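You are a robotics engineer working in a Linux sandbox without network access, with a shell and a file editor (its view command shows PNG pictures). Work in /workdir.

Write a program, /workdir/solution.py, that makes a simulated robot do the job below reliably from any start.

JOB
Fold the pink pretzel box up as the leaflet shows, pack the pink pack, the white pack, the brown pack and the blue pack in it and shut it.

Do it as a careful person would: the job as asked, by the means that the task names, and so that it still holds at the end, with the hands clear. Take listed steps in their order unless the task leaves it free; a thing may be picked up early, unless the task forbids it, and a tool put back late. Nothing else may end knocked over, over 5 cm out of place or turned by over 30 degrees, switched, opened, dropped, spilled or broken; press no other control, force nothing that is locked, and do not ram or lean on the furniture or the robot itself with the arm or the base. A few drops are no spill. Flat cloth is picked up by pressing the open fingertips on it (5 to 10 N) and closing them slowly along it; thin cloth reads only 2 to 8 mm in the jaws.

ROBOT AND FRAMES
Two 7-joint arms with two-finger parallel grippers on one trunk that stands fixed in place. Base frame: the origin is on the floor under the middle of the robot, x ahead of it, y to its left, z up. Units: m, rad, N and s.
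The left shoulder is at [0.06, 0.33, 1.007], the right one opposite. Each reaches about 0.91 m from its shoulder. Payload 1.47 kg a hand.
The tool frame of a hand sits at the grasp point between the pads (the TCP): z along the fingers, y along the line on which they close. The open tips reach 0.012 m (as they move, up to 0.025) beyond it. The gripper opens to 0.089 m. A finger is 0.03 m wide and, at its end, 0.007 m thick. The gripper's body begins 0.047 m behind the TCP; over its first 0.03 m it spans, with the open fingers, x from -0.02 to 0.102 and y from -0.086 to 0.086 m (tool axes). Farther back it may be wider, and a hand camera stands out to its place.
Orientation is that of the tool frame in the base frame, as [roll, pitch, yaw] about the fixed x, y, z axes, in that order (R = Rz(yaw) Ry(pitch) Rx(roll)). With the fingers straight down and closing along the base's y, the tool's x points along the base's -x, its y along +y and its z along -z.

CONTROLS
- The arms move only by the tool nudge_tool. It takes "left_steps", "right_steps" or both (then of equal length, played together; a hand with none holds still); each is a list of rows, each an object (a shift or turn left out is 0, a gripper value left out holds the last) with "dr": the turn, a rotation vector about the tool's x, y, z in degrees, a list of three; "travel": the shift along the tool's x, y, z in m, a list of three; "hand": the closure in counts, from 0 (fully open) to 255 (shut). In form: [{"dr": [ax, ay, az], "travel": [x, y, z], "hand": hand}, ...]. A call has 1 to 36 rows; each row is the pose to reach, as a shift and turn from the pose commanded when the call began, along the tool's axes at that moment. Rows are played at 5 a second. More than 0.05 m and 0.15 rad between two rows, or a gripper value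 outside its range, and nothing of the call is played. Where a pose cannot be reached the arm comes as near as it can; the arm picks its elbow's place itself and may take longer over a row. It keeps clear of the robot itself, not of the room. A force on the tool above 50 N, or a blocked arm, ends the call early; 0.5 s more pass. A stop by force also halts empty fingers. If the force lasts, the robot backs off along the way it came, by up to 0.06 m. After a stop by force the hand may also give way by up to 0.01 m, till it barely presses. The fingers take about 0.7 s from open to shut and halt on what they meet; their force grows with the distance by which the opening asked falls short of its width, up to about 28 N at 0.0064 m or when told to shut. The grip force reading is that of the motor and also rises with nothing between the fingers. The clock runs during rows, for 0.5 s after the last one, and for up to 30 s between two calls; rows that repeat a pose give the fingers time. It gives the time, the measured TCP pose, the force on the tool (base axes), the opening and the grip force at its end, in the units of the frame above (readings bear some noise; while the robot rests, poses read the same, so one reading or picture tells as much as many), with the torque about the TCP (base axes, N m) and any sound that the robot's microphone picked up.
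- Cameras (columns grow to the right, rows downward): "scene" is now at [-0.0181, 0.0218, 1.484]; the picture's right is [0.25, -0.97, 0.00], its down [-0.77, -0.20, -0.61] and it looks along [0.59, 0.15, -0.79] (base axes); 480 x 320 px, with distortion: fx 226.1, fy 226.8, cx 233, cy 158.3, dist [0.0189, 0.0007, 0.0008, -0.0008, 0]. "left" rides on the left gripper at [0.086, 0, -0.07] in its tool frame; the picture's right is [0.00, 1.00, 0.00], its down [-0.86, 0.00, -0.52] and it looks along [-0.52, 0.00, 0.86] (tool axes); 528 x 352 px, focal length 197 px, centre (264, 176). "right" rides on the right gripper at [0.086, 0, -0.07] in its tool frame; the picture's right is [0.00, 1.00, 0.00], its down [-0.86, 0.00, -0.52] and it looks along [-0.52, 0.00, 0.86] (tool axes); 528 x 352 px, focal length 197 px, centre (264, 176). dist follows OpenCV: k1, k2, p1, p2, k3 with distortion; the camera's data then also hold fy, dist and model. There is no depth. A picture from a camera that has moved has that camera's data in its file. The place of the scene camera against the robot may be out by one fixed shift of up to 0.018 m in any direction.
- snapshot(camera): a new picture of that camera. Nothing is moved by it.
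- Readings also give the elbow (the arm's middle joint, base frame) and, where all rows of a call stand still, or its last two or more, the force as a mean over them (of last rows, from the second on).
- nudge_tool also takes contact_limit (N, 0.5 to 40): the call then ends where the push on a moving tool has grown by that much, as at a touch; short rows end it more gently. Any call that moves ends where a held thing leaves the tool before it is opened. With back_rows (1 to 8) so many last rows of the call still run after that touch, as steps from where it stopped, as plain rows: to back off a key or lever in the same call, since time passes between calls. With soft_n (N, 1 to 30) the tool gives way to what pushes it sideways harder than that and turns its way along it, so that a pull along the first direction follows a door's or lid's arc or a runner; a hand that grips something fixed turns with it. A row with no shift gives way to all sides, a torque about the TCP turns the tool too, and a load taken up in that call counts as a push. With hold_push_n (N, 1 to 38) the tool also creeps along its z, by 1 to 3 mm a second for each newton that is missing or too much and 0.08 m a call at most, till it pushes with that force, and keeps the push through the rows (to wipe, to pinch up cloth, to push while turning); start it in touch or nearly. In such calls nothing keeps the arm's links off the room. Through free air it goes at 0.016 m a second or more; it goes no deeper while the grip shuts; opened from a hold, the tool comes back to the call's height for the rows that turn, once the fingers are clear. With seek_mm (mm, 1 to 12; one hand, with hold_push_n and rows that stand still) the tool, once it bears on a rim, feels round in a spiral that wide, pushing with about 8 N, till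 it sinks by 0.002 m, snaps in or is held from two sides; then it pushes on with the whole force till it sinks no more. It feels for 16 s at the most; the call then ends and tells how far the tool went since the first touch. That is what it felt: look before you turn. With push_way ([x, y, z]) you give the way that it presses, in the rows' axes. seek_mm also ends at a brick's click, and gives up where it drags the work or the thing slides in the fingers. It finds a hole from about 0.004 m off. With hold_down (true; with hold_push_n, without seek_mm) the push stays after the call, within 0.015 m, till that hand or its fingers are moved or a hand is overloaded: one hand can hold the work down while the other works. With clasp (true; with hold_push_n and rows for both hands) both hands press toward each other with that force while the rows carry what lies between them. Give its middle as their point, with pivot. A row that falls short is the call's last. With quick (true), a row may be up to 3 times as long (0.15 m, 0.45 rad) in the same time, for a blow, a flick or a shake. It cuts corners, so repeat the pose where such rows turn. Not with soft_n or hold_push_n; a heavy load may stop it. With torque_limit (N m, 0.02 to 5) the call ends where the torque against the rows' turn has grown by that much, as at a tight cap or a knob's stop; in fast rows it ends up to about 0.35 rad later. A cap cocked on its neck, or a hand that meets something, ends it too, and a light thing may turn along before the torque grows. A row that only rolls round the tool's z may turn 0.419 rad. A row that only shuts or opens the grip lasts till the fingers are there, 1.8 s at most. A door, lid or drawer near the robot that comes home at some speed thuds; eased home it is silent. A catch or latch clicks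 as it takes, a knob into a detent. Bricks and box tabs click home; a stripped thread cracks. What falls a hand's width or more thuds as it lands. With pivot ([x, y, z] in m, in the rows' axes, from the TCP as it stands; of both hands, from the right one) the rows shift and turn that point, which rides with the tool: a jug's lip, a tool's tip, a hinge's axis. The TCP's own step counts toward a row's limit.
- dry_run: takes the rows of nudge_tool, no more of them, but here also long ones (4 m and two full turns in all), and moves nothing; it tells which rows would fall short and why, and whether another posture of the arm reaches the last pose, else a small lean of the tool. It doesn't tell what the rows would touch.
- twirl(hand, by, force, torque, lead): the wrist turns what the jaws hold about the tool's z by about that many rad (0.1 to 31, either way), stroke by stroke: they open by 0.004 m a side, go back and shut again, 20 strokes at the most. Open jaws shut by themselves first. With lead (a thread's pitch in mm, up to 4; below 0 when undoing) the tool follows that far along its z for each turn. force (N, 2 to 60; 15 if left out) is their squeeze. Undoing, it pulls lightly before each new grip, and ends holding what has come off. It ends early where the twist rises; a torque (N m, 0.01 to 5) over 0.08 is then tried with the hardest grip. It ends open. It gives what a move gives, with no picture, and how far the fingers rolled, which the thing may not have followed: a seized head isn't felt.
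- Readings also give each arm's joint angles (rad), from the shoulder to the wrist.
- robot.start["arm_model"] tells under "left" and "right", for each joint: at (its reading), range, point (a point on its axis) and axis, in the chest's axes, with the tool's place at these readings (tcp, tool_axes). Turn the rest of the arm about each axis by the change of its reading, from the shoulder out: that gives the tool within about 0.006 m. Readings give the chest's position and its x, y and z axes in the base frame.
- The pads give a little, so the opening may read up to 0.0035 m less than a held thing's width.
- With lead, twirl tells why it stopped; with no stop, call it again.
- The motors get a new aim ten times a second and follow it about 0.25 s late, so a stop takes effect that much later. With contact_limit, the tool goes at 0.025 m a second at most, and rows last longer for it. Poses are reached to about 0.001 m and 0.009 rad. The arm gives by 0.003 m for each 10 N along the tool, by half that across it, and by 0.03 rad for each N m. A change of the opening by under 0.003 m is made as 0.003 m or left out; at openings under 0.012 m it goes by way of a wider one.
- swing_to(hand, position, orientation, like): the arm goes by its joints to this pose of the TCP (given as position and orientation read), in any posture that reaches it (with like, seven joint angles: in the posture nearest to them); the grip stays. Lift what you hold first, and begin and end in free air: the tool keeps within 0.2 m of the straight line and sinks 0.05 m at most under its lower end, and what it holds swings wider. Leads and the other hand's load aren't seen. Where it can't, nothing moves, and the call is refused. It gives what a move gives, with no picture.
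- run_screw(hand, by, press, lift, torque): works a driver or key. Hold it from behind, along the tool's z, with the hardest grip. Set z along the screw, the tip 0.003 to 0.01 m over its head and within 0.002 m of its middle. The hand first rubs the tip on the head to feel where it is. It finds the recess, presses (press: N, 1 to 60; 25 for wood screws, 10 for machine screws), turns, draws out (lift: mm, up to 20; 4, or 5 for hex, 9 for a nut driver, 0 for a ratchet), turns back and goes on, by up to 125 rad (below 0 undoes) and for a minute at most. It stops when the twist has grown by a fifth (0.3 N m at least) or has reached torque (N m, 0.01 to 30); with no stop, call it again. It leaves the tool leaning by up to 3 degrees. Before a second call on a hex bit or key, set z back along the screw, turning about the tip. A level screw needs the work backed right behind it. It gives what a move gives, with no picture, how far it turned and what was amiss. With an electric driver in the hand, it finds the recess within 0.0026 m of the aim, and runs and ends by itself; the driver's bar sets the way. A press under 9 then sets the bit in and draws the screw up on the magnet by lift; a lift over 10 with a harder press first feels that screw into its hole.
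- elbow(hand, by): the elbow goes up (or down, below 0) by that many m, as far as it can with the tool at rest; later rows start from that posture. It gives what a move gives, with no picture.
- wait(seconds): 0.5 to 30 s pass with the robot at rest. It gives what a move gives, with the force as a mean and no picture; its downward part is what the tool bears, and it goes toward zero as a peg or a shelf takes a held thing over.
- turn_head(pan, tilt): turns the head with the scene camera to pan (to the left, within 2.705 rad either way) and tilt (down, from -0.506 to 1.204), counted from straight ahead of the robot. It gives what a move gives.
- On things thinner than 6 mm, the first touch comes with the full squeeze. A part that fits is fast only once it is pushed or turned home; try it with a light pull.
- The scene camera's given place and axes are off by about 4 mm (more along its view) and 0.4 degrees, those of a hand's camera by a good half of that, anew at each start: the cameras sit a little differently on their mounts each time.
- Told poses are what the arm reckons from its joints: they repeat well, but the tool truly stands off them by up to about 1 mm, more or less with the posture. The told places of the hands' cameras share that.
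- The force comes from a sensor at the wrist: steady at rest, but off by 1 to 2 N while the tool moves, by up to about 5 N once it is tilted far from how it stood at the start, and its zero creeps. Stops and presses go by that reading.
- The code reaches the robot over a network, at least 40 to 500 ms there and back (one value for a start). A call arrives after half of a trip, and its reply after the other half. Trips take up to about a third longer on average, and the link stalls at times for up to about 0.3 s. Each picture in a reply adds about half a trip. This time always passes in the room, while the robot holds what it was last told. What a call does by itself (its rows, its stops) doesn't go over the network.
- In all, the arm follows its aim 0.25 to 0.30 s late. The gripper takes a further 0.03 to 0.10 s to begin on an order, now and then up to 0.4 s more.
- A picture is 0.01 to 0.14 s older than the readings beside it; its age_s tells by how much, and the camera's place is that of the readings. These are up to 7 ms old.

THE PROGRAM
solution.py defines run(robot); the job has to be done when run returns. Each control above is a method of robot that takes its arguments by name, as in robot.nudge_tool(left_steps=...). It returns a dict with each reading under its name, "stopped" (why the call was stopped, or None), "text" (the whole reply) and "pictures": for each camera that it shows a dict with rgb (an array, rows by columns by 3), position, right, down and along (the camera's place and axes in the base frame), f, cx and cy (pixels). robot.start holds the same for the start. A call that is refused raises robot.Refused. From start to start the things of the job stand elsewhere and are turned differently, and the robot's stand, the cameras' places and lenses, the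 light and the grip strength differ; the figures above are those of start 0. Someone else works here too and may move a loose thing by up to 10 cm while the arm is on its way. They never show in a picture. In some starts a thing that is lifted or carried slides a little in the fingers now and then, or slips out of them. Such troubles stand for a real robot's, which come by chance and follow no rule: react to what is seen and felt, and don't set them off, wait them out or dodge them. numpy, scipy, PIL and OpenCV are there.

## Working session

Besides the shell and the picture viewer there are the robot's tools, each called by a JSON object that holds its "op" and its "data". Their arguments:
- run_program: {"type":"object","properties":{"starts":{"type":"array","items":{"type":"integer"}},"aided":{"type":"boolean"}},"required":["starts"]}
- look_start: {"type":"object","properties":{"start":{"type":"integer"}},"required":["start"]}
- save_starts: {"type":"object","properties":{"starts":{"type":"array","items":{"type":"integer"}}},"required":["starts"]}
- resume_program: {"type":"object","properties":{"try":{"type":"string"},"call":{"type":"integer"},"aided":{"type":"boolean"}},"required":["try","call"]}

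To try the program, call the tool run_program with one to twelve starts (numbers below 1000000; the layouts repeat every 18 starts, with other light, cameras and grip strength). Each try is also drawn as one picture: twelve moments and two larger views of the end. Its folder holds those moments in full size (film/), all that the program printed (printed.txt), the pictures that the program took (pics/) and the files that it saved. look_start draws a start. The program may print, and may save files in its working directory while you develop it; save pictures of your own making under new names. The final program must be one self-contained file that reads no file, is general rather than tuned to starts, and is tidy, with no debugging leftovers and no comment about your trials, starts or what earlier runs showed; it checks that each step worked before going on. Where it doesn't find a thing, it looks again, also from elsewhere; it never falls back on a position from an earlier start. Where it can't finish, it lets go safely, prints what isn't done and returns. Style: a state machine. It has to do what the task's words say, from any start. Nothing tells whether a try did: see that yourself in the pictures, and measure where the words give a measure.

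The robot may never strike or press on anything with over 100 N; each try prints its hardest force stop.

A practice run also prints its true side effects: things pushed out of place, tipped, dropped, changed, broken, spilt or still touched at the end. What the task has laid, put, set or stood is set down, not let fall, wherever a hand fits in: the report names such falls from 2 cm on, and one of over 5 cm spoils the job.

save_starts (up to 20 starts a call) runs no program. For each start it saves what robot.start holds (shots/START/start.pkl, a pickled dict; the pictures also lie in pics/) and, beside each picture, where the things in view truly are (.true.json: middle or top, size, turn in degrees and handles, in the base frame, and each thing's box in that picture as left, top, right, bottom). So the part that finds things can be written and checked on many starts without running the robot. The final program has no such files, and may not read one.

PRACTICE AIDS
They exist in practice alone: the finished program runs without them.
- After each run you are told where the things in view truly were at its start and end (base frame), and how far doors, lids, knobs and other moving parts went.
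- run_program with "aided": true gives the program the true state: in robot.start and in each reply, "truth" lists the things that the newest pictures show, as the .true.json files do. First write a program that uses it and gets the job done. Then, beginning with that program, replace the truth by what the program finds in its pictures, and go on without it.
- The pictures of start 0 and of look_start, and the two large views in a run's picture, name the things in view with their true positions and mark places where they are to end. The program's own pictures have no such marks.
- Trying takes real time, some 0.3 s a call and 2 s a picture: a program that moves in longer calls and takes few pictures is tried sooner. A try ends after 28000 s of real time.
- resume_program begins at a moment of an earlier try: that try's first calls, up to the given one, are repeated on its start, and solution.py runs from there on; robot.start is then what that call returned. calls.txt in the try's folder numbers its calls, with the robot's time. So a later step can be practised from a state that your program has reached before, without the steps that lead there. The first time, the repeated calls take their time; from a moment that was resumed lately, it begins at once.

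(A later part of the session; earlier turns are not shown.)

{"op": "run_program", "data": {"starts": [1008,1009,1010,1011,1012,1013,1016,1018,1024,1025], "aided": true}}

```text
start 1008: the program ran to its end; ended at 941 s after 489 calls; force stops 0; side effects: none; picture: runs/099_start1008/film.png
truly, at the start (base frame, m): pink pretzel box middle [0.529, 0.304, 0.741], turned -11.0 degrees; pink pack middle [0.572, 0.052, 0.75], turned -117.0 degrees; pink pretzel box inside top [0.529, 0.305, 0.742], turned -11.0 degrees; white pack middle [0.582, -0.062, 0.75], turned 173.0 degrees; brown pack middle [0.721, 0.142, 0.75], turned 111.0 degrees; blue pack middle [0.457, -0.044, 0.75], turned -59.0 degrees; pink pretzel box left side middle [0.42, 0.324, 0.741], turned to -0.0 degrees (shut 90.0, open 0.0); pink pretzel box left front ear middle [0.4, 0.212, 0.741], turned to -0.0 degrees (shut 90.0, open 0.0); pink pretzel box inner wall middle [0.498, 0.134, 0.741], turned to -0.0 degrees (shut 90.0, open 0.0); pink pretzel box front wall middle [0.508, 0.192, 0.741], turned to -0.0 degrees (shut 90.0, open 0.0); pink pretzel box wall top middle [0.503, 0.163, 0.741], turned to -0.0 degrees (shut 90.0, open 0.0); pink pretzel box left back ear middle [0.441, 0.436, 0.741], turned to 0.0 degrees (shut 90.0, open 0.0); white tray middle [0.61, -0.24, 0.75], turned -90.0 degrees; pink pretzel box back wall middle [0.55, 0.416, 0.741], turned to -0.0 degrees (shut 90.0, open 0.0); pink pretzel box right side middle [0.638, 0.284, 0.741], turned to -0.0 degrees (shut 90.0, open 0.0); pink pretzel box right front ear middle [0.617, 0.172, 0.741], turned to -0.0 degrees (shut 90.0, open 0.0)
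truly, at the end (base frame, m): pink pretzel box middle [0.532, 0.02, 0.741], turned 17.0 degrees; pink pretzel box wall top middle [0.557, -0.061, 0.795], turned to 85.6 degrees (shut 90.0, open 0.0); pink pretzel box front wall middle [0.558, -0.063, 0.768], turned to 89.5 degrees (shut 90.0, open 0.0); pink pretzel box lid flap middle [0.555, -0.055, 0.774], turned to 88.4 degrees (shut 90.0, open 0.0); pink pretzel box inner wall middle [0.557, -0.058, 0.769], turned to 93.6 degrees (shut 90.0, open 0.0); white tray middle [0.61, -0.24, 0.75], turned -90.0 degrees; pink pretzel box lid middle [0.53, 0.025, 0.796], turned to 91.4 degrees (shut 90.0, open 0.0); pink pretzel box right lid wing middle [0.607, 0.045, 0.775], turned to 90.9 degrees (shut 90.0, open 0.0); pink pretzel box right side middle [0.611, 0.045, 0.768], turned to 90.1 degrees (shut 90.0, open 0.0); pink pretzel box left lid wing middle [0.455, -0.002, 0.775], turned to 90.6 degrees (shut 90.0, open 0.0); pink pretzel box left side middle [0.452, -0.005, 0.768], turned to 89.4 degrees (shut 90.0, open 0.0); pink pretzel box back wall middle [0.505, 0.104, 0.768], turned to 87.9 degrees (shut 90.0, open 0.0)
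truly, parts that move: pink pretzel box left side turns from 90 (shut) to 0 (open) degrees: -0 at the start, -0 to 144.1 on the way, 89.4 at the end; pink pretzel box left front ear turns from 90 (shut) to 0 (open) degrees: -0 at the start, -10.9 to 164.9 on the way, 89.6 at the end; pink pretzel box inner wall turns from 90 (shut) to 0 (open) degrees: -0 at the start, -0 to 109.2 on the way, 93.6 at the end; pink pretzel box front wall turns from 90 (shut) to 0 (open) degrees: -0 at the start, -0 to 96.5 on the way, 89.5 at the end; pink pretzel box wall top turns from 90 (shut) to 0 (open) degrees: -0 at the start, -0 to 88.3 on the way, 85.6 at the end; pink pretzel box left back ear turns from 90 (shut) to 0 (open) degrees: 0 at the start, -10.9 to 172 on the way, 92 at the end; pink pretzel box back wall turns from 90 (shut) to 0 (open) degrees: -0 at the start, -2.4 to 90.5 on the way, 87.9 at the end; pink pretzel box right side turns from 90 (shut) to 0 (open) degrees: -0 at the start, -0 to 143.2 on the way, 90.1 at the end
Done.

start 1009: the program ran to its end; ended at 909 s after 467 calls; force stops 0; side effects: none; picture: runs/099_start1009/film.png
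truly, at the start (base frame, m): pink pretzel box middle [0.543, 0.095, 0.741], turned 38.0 degrees; pink pack middle [0.421, -0.138, 0.75], turned -95.0 degrees; pink pretzel box inside top [0.542, 0.095, 0.742], turned 38.0 degrees; white pack middle [0.395, -0.265, 0.75], turned -103.0 degrees; brown pack middle [0.649, -0.163, 0.75], turned 68.0 degrees; blue pack middle [0.591, -0.254, 0.75], turned 101.0 degrees; pink pretzel box left side middle [0.456, 0.027, 0.741], turned to -0.0 degrees (shut 90.0, open 0.0); pink pretzel box left back ear middle [0.386, 0.116, 0.741], turned to 0.0 degrees (shut 90.0, open 0.0); pink pretzel box back wall middle [0.473, 0.185, 0.741], turned to -0.0 degrees (shut 90.0, open 0.0); pink pretzel box left front ear middle [0.526, -0.063, 0.741], turned to -0.0 degrees (shut 90.0, open 0.0); pink pretzel box front wall middle [0.613, 0.004, 0.741], turned to -0.0 degrees (shut 90.0, open 0.0); pink pretzel box left lid wing middle [0.322, 0.212, 0.741], turned to 0.0 degrees (shut 90.0, open 0.0); pink pretzel box right side middle [0.63, 0.163, 0.741], turned to -0.0 degrees (shut 90.0, open 0.0); pink pretzel box wall top middle [0.631, -0.019, 0.741], turned to -0.0 degrees (shut 90.0, open 0.0); pink pretzel box lid middle [0.405, 0.272, 0.741], turned to 0.0 degrees (shut 90.0, open 0.0); pink pretzel box right back ear middle [0.56, 0.252, 0.741], turned to 0.0 degrees (shut 90.0, open 0.0)
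truly, at the end (base frame, m): pink pretzel box middle [0.433, -0.016, 0.741], turned 18.0 degrees; pink pretzel box wall top middle [0.46, -0.097, 0.795], turned to 85.7 degrees (shut 90.0, open 0.0); pink pretzel box lid flap middle [0.458, -0.091, 0.774], turned to 88.5 degrees (shut 90.0, open 0.0); pink pretzel box front wall middle [0.46, -0.099, 0.768], turned to 89.5 degrees (shut 90.0, open 0.0); pink pretzel box inner wall middle [0.459, -0.094, 0.769], turned to 93.5 degrees (shut 90.0, open 0.0); pink pretzel box right front ear middle [0.511, -0.08, 0.768], turned to 89.6 degrees (shut 90.0, open 0.0); pink pretzel box lid middle [0.431, -0.011, 0.796], turned to 91.3 degrees (shut 90.0, open 0.0); pink pretzel box right lid wing middle [0.508, 0.01, 0.775], turned to 91.0 degrees (shut 90.0, open 0.0); pink pretzel box right side middle [0.512, 0.01, 0.768], turned to 90.1 degrees (shut 90.0, open 0.0); pink pretzel box left lid wing middle [0.357, -0.04, 0.775], turned to 90.9 degrees (shut 90.0, open 0.0); pink pretzel box left side middle [0.354, -0.043, 0.768], turned to 89.4 degrees (shut 90.0, open 0.0); white tray middle [0.51, -0.44, 0.75], turned -90.0 degrees; pink pretzel box back wall middle [0.406, 0.067, 0.768], turned to 87.9 degrees (shut 90.0, open 0.0); box leaflet middle [0.867, 0.028, 0.873], turned -91.0 degrees
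truly, parts that move: pink pretzel box left side turns from 90 (shut) to 0 (open) degrees: -0 at the start, -0.2 to 144.6 on the way, 89.4 at the end; pink pretzel box left back ear turns from 90 (shut) to 0 (open) degrees: 0 at the start, -11.7 to 172 on the way, 92.1 at the end; pink pretzel box back wall turns from 90 (shut) to 0 (open) degrees: -0 at the start, -3 to 90.5 on the way, 87.9 at the end; pink pretzel box left front ear turns from 90 (shut) to 0 (open) degrees: -0 at the start, -11.7 to 164.3 on the way, 89.6 at the end; pink pretzel box front wall turns from 90 (shut) to 0 (open) degrees: -0 at the start, -0 to 96.1 on the way, 89.5 at the end; pink pretzel box left lid wing turns from 90 (shut) to 0 (open) degrees: 0 at the start, -0.1 to 172 on the way, 90.9 at the end; pink pretzel box right side turns from 90 (shut) to 0 (open) degrees: -0 at the start, -0 to 143.8 on the way, 90.1 at the end; pink pretzel box wall top turns from 90 (shut) to 0 (open) degrees: -0 at the start, -0.1 to 88.3 on the way, 85.7 at the end
Done.

start 1010: the program ran to its end; ended at 1038 s after 507 calls; force stops 0; side effects: none; picture: runs/099_start1010/film.png
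truly, at the start (base frame, m): pink pretzel box middle [0.475, 0.174, 0.741], turned 18.0 degrees; pink pack middle [0.48, -0.075, 0.75], turned -88.0 degrees; pink pretzel box inside top [0.475, 0.176, 0.742], turned 18.0 degrees; white pack middle [0.436, -0.156, 0.75], turned -103.0 degrees; brown pack middle [0.651, -0.046, 0.75], turned -104.0 degrees; blue pack middle [0.625, -0.168, 0.75], turned -104.0 degrees; pink pretzel box left side middle [0.37, 0.141, 0.741], turned to -0.0 degrees (shut 90.0, open 0.0); pink pretzel box front wall middle [0.51, 0.066, 0.741], turned to -0.0 degrees (shut 90.0, open 0.0); pink pretzel box back wall middle [0.44, 0.283, 0.741], turned to -0.0 degrees (shut 90.0, open 0.0); pink pretzel box left front ear middle [0.405, 0.032, 0.741], turned to -0.0 degrees (shut 90.0, open 0.0); pink pretzel box left back ear middle [0.335, 0.249, 0.741], turned to 0.0 degrees (shut 90.0, open 0.0); pink pretzel box wall top middle [0.519, 0.038, 0.741], turned to -0.0 degrees (shut 90.0, open 0.0); pink pretzel box right side middle [0.58, 0.208, 0.741], turned to -0.0 degrees (shut 90.0, open 0.0); pink pretzel box inner wall middle [0.527, 0.01, 0.741], turned to -0.0 degrees (shut 90.0, open 0.0); pink pretzel box right front ear middle [0.615, 0.099, 0.741], turned to -0.0 degrees (shut 90.0, open 0.0); pink pretzel box right back ear middle [0.545, 0.316, 0.741], turned to 0.0 degrees (shut 90.0, open 0.0)
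truly, at the end (base frame, m): pink pretzel box middle [0.484, 0.005, 0.741], turned 18.0 degrees; pink pretzel box wall top middle [0.51, -0.076, 0.795], turned to 85.7 degrees (shut 90.0, open 0.0); pink pretzel box front wall middle [0.511, -0.078, 0.768], turned to 89.5 degrees (shut 90.0, open 0.0); pink pretzel box lid flap middle [0.508, -0.07, 0.773], turned to 88.2 degrees (shut 90.0, open 0.0); pink pretzel box inner wall middle [0.509, -0.073, 0.769], turned to 93.5 degrees (shut 90.0, open 0.0); pink pretzel box lid middle [0.482, 0.01, 0.796], turned to 91.6 degrees (shut 90.0, open 0.0); white tray middle [0.56, -0.34, 0.75], turned -90.0 degrees; pink pretzel box right lid wing middle [0.559, 0.031, 0.774], turned to 91.8 degrees (shut 90.0, open 0.0); pink pretzel box right side middle [0.563, 0.031, 0.768], turned to 90.2 degrees (shut 90.0, open 0.0); pink pretzel box left lid wing middle [0.408, -0.018, 0.774], turned to 90.8 degrees (shut 90.0, open 0.0); pink pretzel box left side middle [0.404, -0.021, 0.768], turned to 89.5 degrees (shut 90.0, open 0.0); pink pretzel box back wall middle [0.457, 0.089, 0.768], turned to 88.0 degrees (shut 90.0, open 0.0); box leaflet middle [0.862, 0.087, 0.873], turned -75.0 degrees
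truly, parts that move: pink pretzel box left side turns from 90 (shut) to 0 (open) degrees: -0 at the start, -0 to 144.7 on the way, 89.5 at the end; pink pretzel box front wall turns from 90 (shut) to 0 (open) degrees: -0 at the start, -0 to 96.7 on the way, 89.5 at the end; pink pretzel box back wall turns from 90 (shut) to 0 (open) degrees: -0 at the start, -2.7 to 90.5 on the way, 88 at the end; pink pretzel box left front ear turns from 90 (shut) to 0 (open) degrees: -0 at the start, -12.1 to 163.5 on the way, 89.6 at the end; pink pretzel box left back ear turns from 90 (shut) to 0 (open) degrees: 0 at the start, -12.1 to 172 on the way, 92.9 at the end; pink pretzel box wall top turns from 90 (shut) to 0 (open) degrees: -0 at the start, -0.1 to 88.3 on the way, 85.7 at the end; pink pretzel box right side turns from 90 (shut) to 0 (open) degrees: -0 at the start, -0 to 142.9 on the way, 90.2 at the end; pink pretzel box inner wall turns from 90 (shut) to 0 (open) degrees: -0 at the start, -0 to 108.8 on the way, 93.5 at the end
fill: the right hand lost what it held
Done.

start 1011: the program ran to its end; ended at 802 s after 403 calls; force stops 0; side effects: none; picture: runs/099_start1011/film.png
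truly, at the start (base frame, m): pink pretzel box middle [0.634, 0.12, 0.741], turned -27.0 degrees; pink pack middle [0.531, -0.15, 0.75], turned -164.0 degrees; pink pretzel box inside top [0.634, 0.121, 0.742], turned -27.0 degrees; white pack middle [0.539, -0.263, 0.75], turned -175.0 degrees; brown pack middle [0.728, -0.155, 0.75], turned -79.0 degrees; blue pack middle [0.699, -0.234, 0.75], turned -96.0 degrees; pink pretzel box left front ear middle [0.484, 0.068, 0.741], turned to -0.0 degrees (shut 90.0, open 0.0); pink pretzel box left side middle [0.535, 0.17, 0.741], turned to -0.0 degrees (shut 90.0, open 0.0); pink pretzel box left back ear middle [0.587, 0.271, 0.741], turned to 0.0 degrees (shut 90.0, open 0.0); pink pretzel box front wall middle [0.582, 0.018, 0.741], turned to -0.0 degrees (shut 90.0, open 0.0); pink pretzel box wall top middle [0.569, -0.008, 0.741], turned to -0.0 degrees (shut 90.0, open 0.0); white tray middle [0.66, -0.44, 0.75], turned -90.0 degrees; pink pretzel box inner wall middle [0.556, -0.034, 0.741], turned to -0.0 degrees (shut 90.0, open 0.0); pink pretzel box back wall middle [0.685, 0.222, 0.741], turned to -0.0 degrees (shut 90.0, open 0.0); pink pretzel box left lid wing middle [0.647, 0.37, 0.741], turned to 0.0 degrees (shut 90.0, open 0.0); pink pretzel box right front ear middle [0.681, -0.032, 0.741], turned to -0.0 degrees (shut 90.0, open 0.0)
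truly, at the end (base frame, m): pink pretzel box middle [0.581, 0.019, 0.741], turned 17.0 degrees; pink pretzel box wall top middle [0.606, -0.062, 0.795], turned to 85.7 degrees (shut 90.0, open 0.0); pink pretzel box lid flap middle [0.604, -0.056, 0.774], turned to 88.6 degrees (shut 90.0, open 0.0); pink pretzel box front wall middle [0.607, -0.064, 0.768], turned to 89.5 degrees (shut 90.0, open 0.0); pink pretzel box inner wall middle [0.605, -0.059, 0.769], turned to 93.5 degrees (shut 90.0, open 0.0); pink pretzel box right front ear middle [0.658, -0.046, 0.768], turned to 89.6 degrees (shut 90.0, open 0.0); pink pretzel box lid middle [0.58, 0.025, 0.796], turned to 91.2 degrees (shut 90.0, open 0.0); pink pretzel box right lid wing middle [0.657, 0.044, 0.775], turned to 91.7 degrees (shut 90.0, open 0.0); pink pretzel box right side middle [0.661, 0.044, 0.768], turned to 89.5 degrees (shut 90.0, open 0.0); pink pretzel box left lid wing middle [0.505, -0.003, 0.775], turned to 91.0 degrees (shut 90.0, open 0.0); pink pretzel box left side middle [0.501, -0.005, 0.768], turned to 89.4 degrees (shut 90.0, open 0.0); pink pretzel box back wall middle [0.555, 0.104, 0.768], turned to 88.0 degrees (shut 90.0, open 0.0); white tray middle [0.66, -0.44, 0.75], turned -90.0 degrees; box leaflet middle [0.94, 0.03, 0.873], turned -103.0 degrees; fountain auger middle [0.78, 0.52, 0.815], turned -90.0 degrees; small fountain tier middle [0.675, 0.57, 0.753], turned -90.0 degrees
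truly, parts that move: pink pretzel box left front ear turns from 90 (shut) to 0 (open) degrees: -0 at the start, -8.5 to 166.1 on the way, 89.6 at the end; pink pretzel box left side turns from 90 (shut) to 0 (open) degrees: -0 at the start, -0 to 142.8 on the way, 89.4 at the end; pink pretzel box left back ear turns from 90 (shut) to 0 (open) degrees: 0 at the start, -8.5 to 172 on the way, 92.1 at the end; pink pretzel box front wall turns from 90 (shut) to 0 (open) degrees: -0 at the start, -0 to 96.3 on the way, 89.5 at the end; pink pretzel box wall top turns from 90 (shut) to 0 (open) degrees: -0 at the start, -0 to 88.4 on the way, 85.7 at the end; pink pretzel box inner wall turns from 90 (shut) to 0 (open) degrees: -0 at the start, -0 to 107 on the way, 93.5 at the end; pink pretzel box back wall turns from 90 (shut) to 0 (open) degrees: -0 at the start, -2.1 to 90.5 on the way, 88 at the end; pink pretzel box left lid wing turns from 90 (shut) to 0 (open) degrees: 0 at the start, 0 to 172 on the way, 91 at the end
Done.

start 1012: the program ran to its end; ended at 765 s after 457 calls; force stops 0; side effects: none; picture: runs/099_start1012/film.png
truly, at the start (base frame, m): pink pretzel box middle [0.502, 0.188, 0.741], turned -10.0 degrees; pink pack middle [0.423, -0.148, 0.75], turned 108.0 degrees; pink pretzel box inside top [0.502, 0.19, 0.742], turned -10.0 degrees; white pack middle [0.672, -0.209, 0.75], turned -157.0 degrees; brown pack middle [0.612, -0.057, 0.75], turned -7.0 degrees; blue pack middle [0.563, -0.175, 0.75], turned -71.0 degrees; pink pretzel box left side middle [0.393, 0.208, 0.741], turned to -0.0 degrees (shut 90.0, open 0.0); pink pretzel box left back ear middle [0.414, 0.32, 0.741], turned to 0.0 degrees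 (shut 90.0, open 0.0); pink pretzel box left front ear middle [0.373, 0.096, 0.741], turned to -0.0 degrees (shut 90.0, open 0.0); pink pretzel box back wall middle [0.523, 0.301, 0.741], turned to -0.0 degrees (shut 90.0, open 0.0); pink pretzel box front wall middle [0.482, 0.076, 0.741], turned to -0.0 degrees (shut 90.0, open 0.0); pink pretzel box inner wall middle [0.471, 0.019, 0.741], turned to -0.0 degrees (shut 90.0, open 0.0); pink pretzel box wall top middle [0.476, 0.047, 0.741], turned to -0.0 degrees (shut 90.0, open 0.0); white tray middle [0.51, -0.34, 0.75], turned -90.0 degrees; pink pretzel box right side middle [0.611, 0.168, 0.741], turned to -0.0 degrees (shut 90.0, open 0.0); pink pretzel box left lid wing middle [0.444, 0.431, 0.741], turned to 0.0 degrees (shut 90.0, open 0.0)
truly, at the end (base frame, m): pink pretzel box wall top middle [0.459, -0.099, 0.795], turned to 85.8 degrees (shut 90.0, open 0.0); pink pretzel box front wall middle [0.459, -0.101, 0.768], turned to 89.5 degrees (shut 90.0, open 0.0); pink pretzel box inner wall middle [0.458, -0.096, 0.769], turned to 93.4 degrees (shut 90.0, open 0.0); white tray middle [0.51, -0.34, 0.75], turned -90.0 degrees; pink pretzel box lid middle [0.431, -0.015, 0.792], turned to 92.1 degrees (shut 90.0, open 0.0); pink pretzel box right lid wing middle [0.508, 0.007, 0.77], turned to 90.4 degrees (shut 90.0, open 0.0); pink pretzel box right side middle [0.512, 0.008, 0.768], turned to 89.9 degrees (shut 90.0, open 0.0); pink pretzel box left lid wing middle [0.356, -0.042, 0.77], turned to 89.5 degrees (shut 90.0, open 0.0); pink pretzel box left side middle [0.353, -0.044, 0.768], turned to 89.4 degrees (shut 90.0, open 0.0); pink pretzel box back wall middle [0.405, 0.065, 0.768],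 turned to 90.0 degrees (shut 90.0, open 0.0)
truly, parts that move: pink pretzel box left side turns from 90 (shut) to 0 (open) degrees: -0 at the start, -0 to 146 on the way, 89.4 at the end; pink pretzel box left back ear turns from 90 (shut) to 0 (open) degrees: 0 at the start, -14.7 to 172 on the way, 90 at the end; pink pretzel box left front ear turns from 90 (shut) to 0 (open) degrees: -0 at the start, -14.7 to 164.9 on the way, 89.6 at the end; pink pretzel box back wall turns from 90 (shut) to 0 (open) degrees: -0 at the start, -2.4 to 90.5 on the way, 90 at the end; pink pretzel box front wall turns from 90 (shut) to 0 (open) degrees: -0 at the start, -0 to 96.5 on the way, 89.5 at the end; pink pretzel box inner wall turns from 90 (shut) to 0 (open) degrees: -0 at the start, -0 to 107.7 on the way, 93.4 at the end; pink pretzel box wall top turns from 90 (shut) to 0 (open) degrees: -0 at the start, -0 to 88.4 on the way, 85.8 at the end; pink pretzel box right side turns from 90 (shut) to 0 (open) degrees: -0 at the start, -0 to 141.9 on the way, 89.9 at the end
Done.

start 1013: the program ran to its end; ended at 809 s after 481 calls; force stops 0; side effects: none; picture: runs/099_start1013/film.png
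truly, at the start (base frame, m): pink pretzel box middle [0.558, 0.169, 0.741], turned -6.0 degrees; pink pack middle [0.46, -0.017, 0.752], turned 82.0 degrees; pink pretzel box inside top [0.558, 0.17, 0.742], turned -6.0 degrees; white pack middle [0.556, -0.144, 0.75], turned -37.0 degrees; brown pack middle [0.683, -0.051, 0.75], turned -103.0 degrees; blue pack middle [0.785, -0.077, 0.75], turned -50.0 degrees; pink pretzel box inner wall middle [0.54, -0.002, 0.741], turned to -0.0 degrees (shut 90.0, open 0.0); pink pretzel box left side middle [0.448, 0.181, 0.741], turned to 0.0 degrees (shut 90.0, open 0.0); pink pretzel box wall top middle [0.543, 0.026, 0.741], turned to -0.0 degrees (shut 90.0, open 0.0); pink pretzel box left back ear middle [0.46, 0.293, 0.741], turned to 0.0 degrees (shut 90.0, open 0.0); pink pretzel box left front ear middle [0.436, 0.067, 0.741], turned to 0.0 degrees (shut 90.0, open 0.0); white tray middle [0.61, -0.34, 0.75], turned -90.0 degrees; pink pretzel box front wall middle [0.546, 0.056, 0.741], turned to -0.0 degrees (shut 90.0, open 0.0); pink pretzel box back wall middle [0.569, 0.283, 0.741], turned to 0.0 degrees (shut 90.0, open 0.0); pink pretzel box left lid wing middle [0.48, 0.407, 0.741], turned to 0.0 degrees (shut 90.0, open 0.0); pink pretzel box right front ear middle [0.656, 0.045, 0.741], turned to -0.0 degrees (shut 90.0, open 0.0)
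truly, at the end (base frame, m): pink pretzel box wall top middle [0.555, -0.062, 0.795], turned to 85.9 degrees (shut 90.0, open 0.0); pink pretzel box front wall middle [0.556, -0.064, 0.768], turned to 89.5 degrees (shut 90.0, open 0.0); pink pretzel box inner wall middle [0.554, -0.06, 0.769], turned to 93.3 degrees (shut 90.0, open 0.0); pink pretzel box right front ear middle [0.607, -0.045, 0.768], turned to 89.6 degrees (shut 90.0, open 0.0); pink pretzel box lid middle [0.528, 0.022, 0.792], turned to 91.8 degrees (shut 90.0, open 0.0); pink pretzel box right lid wing middle [0.604, 0.044, 0.77], turned to 90.3 degrees (shut 90.0, open 0.0); pink pretzel box right side middle [0.608, 0.045, 0.768], turned to 89.4 degrees (shut 90.0, open 0.0); white tray middle [0.61, -0.34, 0.75], turned -90.0 degrees; pink pretzel box left side middle [0.449, -0.007, 0.768], turned to 89.4 degrees (shut 90.0, open 0.0); pink pretzel box back wall middle [0.502, 0.101, 0.768], turned to 90.3 degrees (shut 90.0, open 0.0)
truly, parts that move: pink pretzel box inner wall turns from 90 (shut) to 0 (open) degrees: -0 at the start, -0 to 108 on the way, 93.3 at the end; pink pretzel box left side turns from 90 (shut) to 0 (open) degrees: 0 at the start, 0 to 143.9 on the way, 89.4 at the end; pink pretzel box wall top turns from 90 (shut) to 0 (open) degrees: -0 at the start, -0.1 to 88.5 on the way, 85.9 at the end; pink pretzel box left back ear turns from 90 (shut) to 0 (open) degrees: 0 at the start, -10.7 to 172 on the way, 92.2 at the end; pink pretzel box left front ear turns from 90 (shut) to 0 (open) degrees: 0 at the start, -10.7 to 164.2 on the way, 89.6 at the end; pink pretzel box front wall turns from 90 (shut) to 0 (open) degrees: -0 at the start, -0 to 96.3 on the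 way, 89.5 at the end; pink pretzel box back wall turns from 90 (shut) to 0 (open) degrees: 0 at the start, -3 to 90.5 on the way, 90.3 at the end; pink pretzel box left lid wing turns from 90 (shut) to 0 (open) degrees: 0 at the start, 0 to 172 on the way, 89.3 at the end
Done.

start 1016: the program ran to its end; ended at 939 s after 480 calls; force stops 0; side effects: none; picture: runs/099_start1016/film.png
truly, at the start (base frame, m): pink pretzel box middle [0.536, 0.234, 0.741], turned 0.0 degrees; pink pack middle [0.474, -0.059, 0.75], turned -180.0 degrees; pink pretzel box inside top [0.536, 0.235, 0.742], turned 0.0 degrees; white pack middle [0.383, -0.072, 0.75], turned 120.0 degrees; brown pack middle [0.671, -0.03, 0.75], turned 159.0 degrees; blue pack middle [0.574, -0.084, 0.75], turned 92.0 degrees; white tray middle [0.51, -0.29, 0.75], turned -90.0 degrees; pink pretzel box left side middle [0.426, 0.235, 0.741], turned to -0.0 degrees (shut 90.0, open 0.0); pink pretzel box left back ear middle [0.427, 0.348, 0.741], turned to 0.0 degrees (shut 90.0, open 0.0); pink pretzel box left front ear middle [0.425, 0.121, 0.741], turned to -0.0 degrees (shut 90.0, open 0.0); pink pretzel box inner wall middle [0.535, 0.062, 0.741], turned to -0.0 degrees (shut 90.0, open 0.0); pink pretzel box back wall middle [0.537, 0.348, 0.741], turned to -0.0 degrees (shut 90.0, open 0.0); pink pretzel box wall top middle [0.536, 0.091, 0.741], turned to -0.0 degrees (shut 90.0, open 0.0); pink pretzel box front wall middle [0.536, 0.12, 0.741], turned to -0.0 degrees (shut 90.0, open 0.0); pink pretzel box left lid wing middle [0.436, 0.463, 0.741], turned to 0.0 degrees (shut 90.0, open 0.0); pink pretzel box lid middle [0.538, 0.459, 0.741], turned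 to 0.0 degrees (shut 90.0, open 0.0)
truly, at the end (base frame, m): pink pretzel box middle [0.434, -0.018, 0.741], turned 17.0 degrees; pink pretzel box wall top middle [0.459, -0.1, 0.795], turned to 85.7 degrees (shut 90.0, open 0.0); pink pretzel box front wall middle [0.46, -0.102, 0.768], turned to 89.5 degrees (shut 90.0, open 0.0); pink pretzel box lid flap middle [0.457, -0.094, 0.773], turned to 88.3 degrees (shut 90.0, open 0.0); pink pretzel box inner wall middle [0.458, -0.097, 0.769], turned to 93.5 degrees (shut 90.0, open 0.0); pink pretzel box right front ear middle [0.511, -0.083, 0.768], turned to 89.6 degrees (shut 90.0, open 0.0); white tray middle [0.51, -0.29, 0.75], turned -90.0 degrees; pink pretzel box lid middle [0.432, -0.013, 0.796], turned to 91.5 degrees (shut 90.0, open 0.0); pink pretzel box right lid wing middle [0.509, 0.007, 0.774], turned to 91.1 degrees (shut 90.0, open 0.0); pink pretzel box right side middle [0.513, 0.006, 0.768], turned to 90.3 degrees (shut 90.0, open 0.0); pink pretzel box left lid wing middle [0.357, -0.041, 0.774], turned to 90.6 degrees (shut 90.0, open 0.0); pink pretzel box left side middle [0.354, -0.043, 0.768], turned to 89.5 degrees (shut 90.0, open 0.0); pink pretzel box back wall middle [0.408, 0.066, 0.768], turned to 88.0 degrees (shut 90.0, open 0.0)
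truly, parts that move: pink pretzel box left side turns from 90 (shut) to 0 (open) degrees: -0 at the start, -0 to 143.7 on the way, 89.5 at the end; pink pretzel box left back ear turns from 90 (shut) to 0 (open) degrees: 0 at the start, -10.2 to 172 on the way, 92.2 at the end; pink pretzel box left front ear turns from 90 (shut) to 0 (open) degrees: -0 at the start, -10.2 to 164.1 on the way, 89.6 at the end; pink pretzel box inner wall turns from 90 (shut) to 0 (open) degrees: -0 at the start, -0 to 108.6 on the way, 93.5 at the end; pink pretzel box back wall turns from 90 (shut) to 0 (open) degrees: -0 at the start, -2.5 to 90.5 on the way, 88 at the end; pink pretzel box wall top turns from 90 (shut) to 0 (open) degrees: -0 at the start, -0.1 to 88.3 on the way, 85.7 at the end; pink pretzel box front wall turns from 90 (shut) to 0 (open) degrees: -0 at the start, -0 to 96.3 on the way, 89.5 at the end; pink pretzel box left lid wing turns from 90 (shut) to 0 (open) degrees: 0 at the start, -0.1 to 172 on the way, 90.6 at the end
Done.

start 1018: the program ran to its end; ended at 814 s after 457 calls; force stops 0; side effects: none; picture: runs/099_start1018/film.png
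truly, at the start (base frame, m): pink pretzel box middle [0.629, 0.169, 0.741], turned -26.0 degrees; pink pack middle [0.518, -0.025, 0.752], turned 7.0 degrees; pink pretzel box inside top [0.629, 0.17, 0.742], turned -26.0 degrees; white pack middle [0.562, -0.132, 0.75], turned -93.0 degrees; brown pack middle [0.778, -0.045, 0.75], turned -6.0 degrees; blue pack middle [0.679, -0.076, 0.75], turned -123.0 degrees; pink pretzel box left front ear middle [0.479, 0.115, 0.741], turned to -0.0 degrees (shut 90.0, open 0.0); pink pretzel box left side middle [0.529, 0.217, 0.741], turned to 0.0 degrees (shut 90.0, open 0.0); pink pretzel box front wall middle [0.578, 0.066, 0.741], turned to -0.0 degrees (shut 90.0, open 0.0); pink pretzel box wall top middle [0.566, 0.04, 0.741], turned to -0.0 degrees (shut 90.0, open 0.0); pink pretzel box inner wall middle [0.553, 0.014, 0.741], turned to -0.0 degrees (shut 90.0, open 0.0); pink pretzel box left back ear middle [0.579, 0.319, 0.741], turned to 0.0 degrees (shut 90.0, open 0.0); pink pretzel box back wall middle [0.679, 0.271, 0.741], turned to -0.0 degrees (shut 90.0, open 0.0); pink pretzel box right front ear middle [0.678, 0.018, 0.741], turned to -0.0 degrees (shut 90.0, open 0.0); white tray middle [0.66, -0.29, 0.75], turned -90.0 degrees; pink pretzel box right side middle [0.728, 0.12, 0.741], turned to -0.0 degrees (shut 90.0, open 0.0)
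truly, at the end (base frame, m): pink pretzel box middle [0.58, 0.017, 0.741], turned 18.0 degrees; pink pretzel box wall top middle [0.607, -0.064, 0.795], turned to 85.6 degrees (shut 90.0, open 0.0); pink pretzel box lid flap middle [0.605, -0.058, 0.775], turned to 88.5 degrees (shut 90.0, open 0.0); pink pretzel box front wall middle [0.608, -0.066, 0.768], turned to 89.5 degrees (shut 90.0, open 0.0); pink pretzel box inner wall middle [0.606, -0.061, 0.769], turned to 93.6 degrees (shut 90.0, open 0.0); pink pretzel box right front ear middle [0.658, -0.046, 0.768], turned to 89.6 degrees (shut 90.0, open 0.0); white tray middle [0.66, -0.29, 0.75], turned -90.0 degrees; pink pretzel box lid middle [0.578, 0.023, 0.796], turned to 91.2 degrees (shut 90.0, open 0.0); pink pretzel box right lid wing middle [0.655, 0.044, 0.775], turned to 90.5 degrees (shut 90.0, open 0.0); pink pretzel box right side middle [0.66, 0.044, 0.768], turned to 89.4 degrees (shut 90.0, open 0.0); pink pretzel box left lid wing middle [0.504, -0.006, 0.775], turned to 90.3 degrees (shut 90.0, open 0.0); pink pretzel box left side middle [0.501, -0.009, 0.768], turned to 89.4 degrees (shut 90.0, open 0.0); pink pretzel box back wall middle [0.552, 0.101, 0.768], turned to 87.8 degrees (shut 90.0, open 0.0)
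truly, parts that move: pink pretzel box left front ear turns from 90 (shut) to 0 (open) degrees: -0 at the start, -12.4 to 162.8 on the way, 89.6 at the end; pink pretzel box left side turns from 90 (shut) to 0 (open) degrees: 0 at the start, 0 to 144.8 on the way, 89.4 at the end; pink pretzel box front wall turns from 90 (shut) to 0 (open) degrees: -0 at the start, -0 to 97 on the way, 89.5 at the end; pink pretzel box wall top turns from 90 (shut) to 0 (open) degrees: -0 at the start, -0 to 88.4 on the way, 85.6 at the end; pink pretzel box inner wall turns from 90 (shut) to 0 (open) degrees: -0 at the start, -0 to 109.4 on the way, 93.6 at the end; pink pretzel box left back ear turns from 90 (shut) to 0 (open) degrees: 0 at the start, -12.4 to 172 on the way, 90.5 at the end; pink pretzel box back wall turns from 90 (shut) to 0 (open) degrees: -0 at the start, -2.7 to 90.5 on the way, 87.8 at the end; pink pretzel box right front ear turns from 90 (shut) to 0 (open) degrees: -0 at the start, -9.5 to 163.4 on the way, 89.6 at the end
Done.

start 1024: the program ran to its end; ended at 802 s after 486 calls; force stops 0; side effects: none; picture: runs/099_start1024/film.png
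truly, at the start (base frame, m): pink pretzel box middle [0.611, 0.21, 0.741], turned 21.0 degrees; pink pack middle [0.526, -0.001, 0.75], turned -94.0 degrees; pink pretzel box inside top [0.61, 0.211, 0.742], turned 21.0 degrees; white pack middle [0.544, -0.12, 0.75], turned 100.0 degrees; brown pack middle [0.709, -0.01, 0.75], turned 83.0 degrees; blue pack middle [0.692, -0.115, 0.75], turned -27.0 degrees; white tray middle [0.66, -0.29, 0.75], turned -90.0 degrees; pink pretzel box left back ear middle [0.467, 0.277, 0.741], turned to 0.0 degrees (shut 90.0, open 0.0); pink pretzel box left side middle [0.507, 0.171, 0.741], turned to -0.0 degrees (shut 90.0, open 0.0); pink pretzel box left lid wing middle [0.435, 0.388, 0.741], turned to 0.0 degrees (shut 90.0, open 0.0); pink pretzel box back wall middle [0.57, 0.317, 0.741], turned to -0.0 degrees (shut 90.0, open 0.0); pink pretzel box left front ear middle [0.548, 0.064, 0.741], turned to -0.0 degrees (shut 90.0, open 0.0); pink pretzel box lid middle [0.531, 0.42, 0.741], turned to 0.0 degrees (shut 90.0, open 0.0); pink pretzel box inner wall middle [0.672, 0.049, 0.741], turned to -0.0 degrees (shut 90.0, open 0.0); pink pretzel box front wall middle [0.651, 0.103, 0.741], turned to -0.0 degrees (shut 90.0, open 0.0); pink pretzel box wall top middle [0.662, 0.076, 0.741], turned to -0.0 degrees (shut 90.0, open 0.0)
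truly, at the end (base frame, m): pink pretzel box middle [0.58, 0.015, 0.741], turned 18.0 degrees; pink pretzel box wall top middle [0.606, -0.065, 0.795], turned to 85.6 degrees (shut 90.0, open 0.0); pink pretzel box lid flap middle [0.604, -0.059, 0.774], turned to 88.4 degrees (shut 90.0, open 0.0); pink pretzel box front wall middle [0.607, -0.068, 0.768], turned to 89.5 degrees (shut 90.0, open 0.0); pink pretzel box inner wall middle [0.605, -0.063, 0.769], turned to 93.6 degrees (shut 90.0, open 0.0); pink pretzel box right front ear middle [0.658, -0.048, 0.768], turned to 89.6 degrees (shut 90.0, open 0.0); white tray middle [0.66, -0.29, 0.75], turned -90.0 degrees; pink pretzel box lid middle [0.578, 0.021, 0.796], turned to 91.4 degrees (shut 90.0, open 0.0); pink pretzel box right lid wing middle [0.655, 0.042, 0.775], turned to 90.8 degrees (shut 90.0, open 0.0); pink pretzel box right side middle [0.659, 0.042, 0.768], turned to 89.4 degrees (shut 90.0, open 0.0); pink pretzel box left lid wing middle [0.503, -0.008, 0.775], turned to 89.1 degrees (shut 90.0, open 0.0); pink pretzel box left side middle [0.5, -0.011, 0.768], turned to 89.4 degrees (shut 90.0, open 0.0); pink pretzel box back wall middle [0.552, 0.099, 0.768], turned to 87.7 degrees (shut 90.0, open 0.0)
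truly, parts that move: pink pretzel box left back ear turns from 90 (shut) to 0 (open) degrees: 0 at the start, -10.2 to 172 on the way, 90.7 at the end; pink pretzel box left side turns from 90 (shut) to 0 (open) degrees: -0 at the start, -0 to 143.7 on the way, 89.4 at the end; pink pretzel box left lid wing turns from 90 (shut) to 0 (open) degrees: 0 at the start, -0.1 to 172 on the way, 89.1 at the end; pink pretzel box back wall turns from 90 (shut) to 0 (open) degrees: -0 at the start, -1.8 to 90.5 on the way, 87.7 at the end; pink pretzel box left front ear turns from 90 (shut) to 0 (open) degrees: -0 at the start, -10.3 to 164.2 on the way, 89.6 at the end; pink pretzel box lid turns from 90 (shut) to 0 (open) degrees: 0 at the start, 0 to 91.6 on the way, 91.4 at the end; pink pretzel box inner wall turns from 90 (shut) to 0 (open) degrees: -0 at the start, -0 to 107.4 on the way, 93.6 at the end; pink pretzel box front wall turns from 90 (shut) to 0 (open) degrees: -0 at the start, -0 to 96.4 on the way, 89.5 at the end
Done.

start 1025: the program ran to its end; ended at 794 s after 465 calls; force stops 0; side effects: none; picture: runs/099_start1025/film.png
truly, at the start (base frame, m): pink pretzel box middle [0.508, 0.119, 0.741], turned -36.0 degrees; pink pack middle [0.435, -0.062, 0.752], turned -69.0 degrees; pink pretzel box inside top [0.509, 0.12, 0.742], turned -36.0 degrees; white pack middle [0.459, -0.189, 0.75], turned -89.0 degrees; brown pack middle [0.732, -0.089, 0.75], turned 168.0 degrees; blue pack middle [0.629, -0.099, 0.75], turned -115.0 degrees; pink pretzel box left front ear middle [0.352, 0.092, 0.741], turned to -0.0 degrees (shut 90.0, open 0.0); pink pretzel box left side middle [0.419, 0.184, 0.741], turned to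 -0.0 degrees (shut 90.0, open 0.0); pink pretzel box front wall middle [0.44, 0.027, 0.741], turned to -0.0 degrees (shut 90.0, open 0.0); pink pretzel box wall top middle [0.423, 0.003, 0.741], turned to -0.0 degrees (shut 90.0, open 0.0); pink pretzel box inner wall middle [0.406, -0.02, 0.741], turned to -0.0 degrees (shut 90.0, open 0.0); white tray middle [0.56, -0.34, 0.75], turned -90.0 degrees; pink pretzel box left back ear middle [0.487, 0.276, 0.741], turned to 0.0 degrees (shut 90.0, open 0.0); pink pretzel box right front ear middle [0.529, -0.038, 0.741], turned to -0.0 degrees (shut 90.0, open 0.0); pink pretzel box back wall middle [0.576, 0.211, 0.741], turned to -0.0 degrees (shut 90.0, open 0.0); pink pretzel box right side middle [0.597, 0.053, 0.741], turned to 0.0 degrees (shut 90.0, open 0.0)
truly, at the end (base frame, m): pink pretzel box middle [0.483, 0.005, 0.741], turned 18.0 degrees; pink pretzel box wall top middle [0.509, -0.076, 0.795], turned to 85.7 degrees (shut 90.0, open 0.0); pink pretzel box front wall middle [0.51, -0.078, 0.768], turned to 89.5 degrees (shut 90.0, open 0.0); pink pretzel box lid flap middle [0.507, -0.07, 0.773], turned to 87.8 degrees (shut 90.0, open 0.0); pink pretzel box inner wall middle [0.508, -0.073, 0.769], turned to 93.5 degrees (shut 90.0, open 0.0); pink pretzel box right front ear middle [0.56, -0.06, 0.768], turned to 89.6 degrees (shut 90.0, open 0.0); pink pretzel box lid middle [0.482, 0.01, 0.795], turned to 92.1 degrees (shut 90.0, open 0.0); white tray middle [0.559, -0.339, 0.75], turned -91.0 degrees; pink pretzel box right lid wing middle [0.559, 0.031, 0.774], turned to 90.2 degrees (shut 90.0, open 0.0); pink pretzel box right side middle [0.563, 0.03, 0.768], turned to 90.4 degrees (shut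 90.0, open 0.0); pink pretzel box left lid wing middle [0.406, -0.018, 0.774], turned to 89.7 degrees (shut 90.0, open 0.0); pink pretzel box left side middle [0.403, -0.021, 0.768], turned to 89.4 degrees (shut 90.0, open 0.0); pink pretzel box back wall middle [0.457, 0.089, 0.768], turned to 87.8 degrees (shut 90.0, open 0.0)
truly, parts that move: pink pretzel box left front ear turns from 90 (shut) to 0 (open) degrees: -0 at the start, -11.3 to 163.6 on the way, 89.6 at the end; pink pretzel box left side turns from 90 (shut) to 0 (open) degrees: -0 at the start, -0 to 144.3 on the way, 89.4 at the end; pink pretzel box front wall turns from 90 (shut) to 0 (open) degrees: -0 at the start, -0 to 96.2 on the way, 89.5 at the end; pink pretzel box wall top turns from 90 (shut) to 0 (open) degrees: -0 at the start, -0.1 to 88.3 on the way, 85.7 at the end; pink pretzel box inner wall turns from 90 (shut) to 0 (open) degrees: -0 at the start, -0 to 108.9 on the way, 93.5 at the end; pink pretzel box left back ear turns from 90 (shut) to 0 (open) degrees: 0 at the start, -11.3 to 172 on the way, 90.8 at the end; pink pretzel box right front ear turns from 90 (shut) to 0 (open) degrees: -0 at the start, -9.8 to 160.9 on the way, 89.6 at the end; pink pretzel box back wall turns from 90 (shut) to 0 (open) degrees: -0 at the start, -1.9 to 90.5 on the way, 87.8 at the end
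Done.
```

```bash
cd /workdir && cat dev/mk.sh && wc dev/core.py dev/eyes.py dev/skills.py dev/job.py && grep -n "arm.force @ pull" dev/*.py
```

```text
#!/bin/bash
# mk.sh final | mk.sh ["extra python"] [state pickle]
cd /workdir; cat dev/core.py dev/eyes.py dev/skills.py dev/job.py > solution.py
if [ "$1" != final ]; then cat dev/dbg.py >> solution.py; printf '%s\n' "$1" >> solution.py
  if [ -n "$2" ]; then python3 -c "import sys,re;f=sys.argv[1];print('RESUME =',open(f,'rb').read());print('RESUME_CALL =',re.search(r'state_(\d+)',f).group(1))" $2 >> solution.py; fi
fi
python3 -c "import ast;ast.parse(open('solution.py').read())"
  315  1592 13727 dev/core.py
  362  2551 19362 dev/eyes.py
  396  2266 17228 dev/skills.py
  496  2565 23960 dev/job.py
 1569  8974 74277 total
dev/skills.py:257:    upright = arm.force @ pull < -3
```

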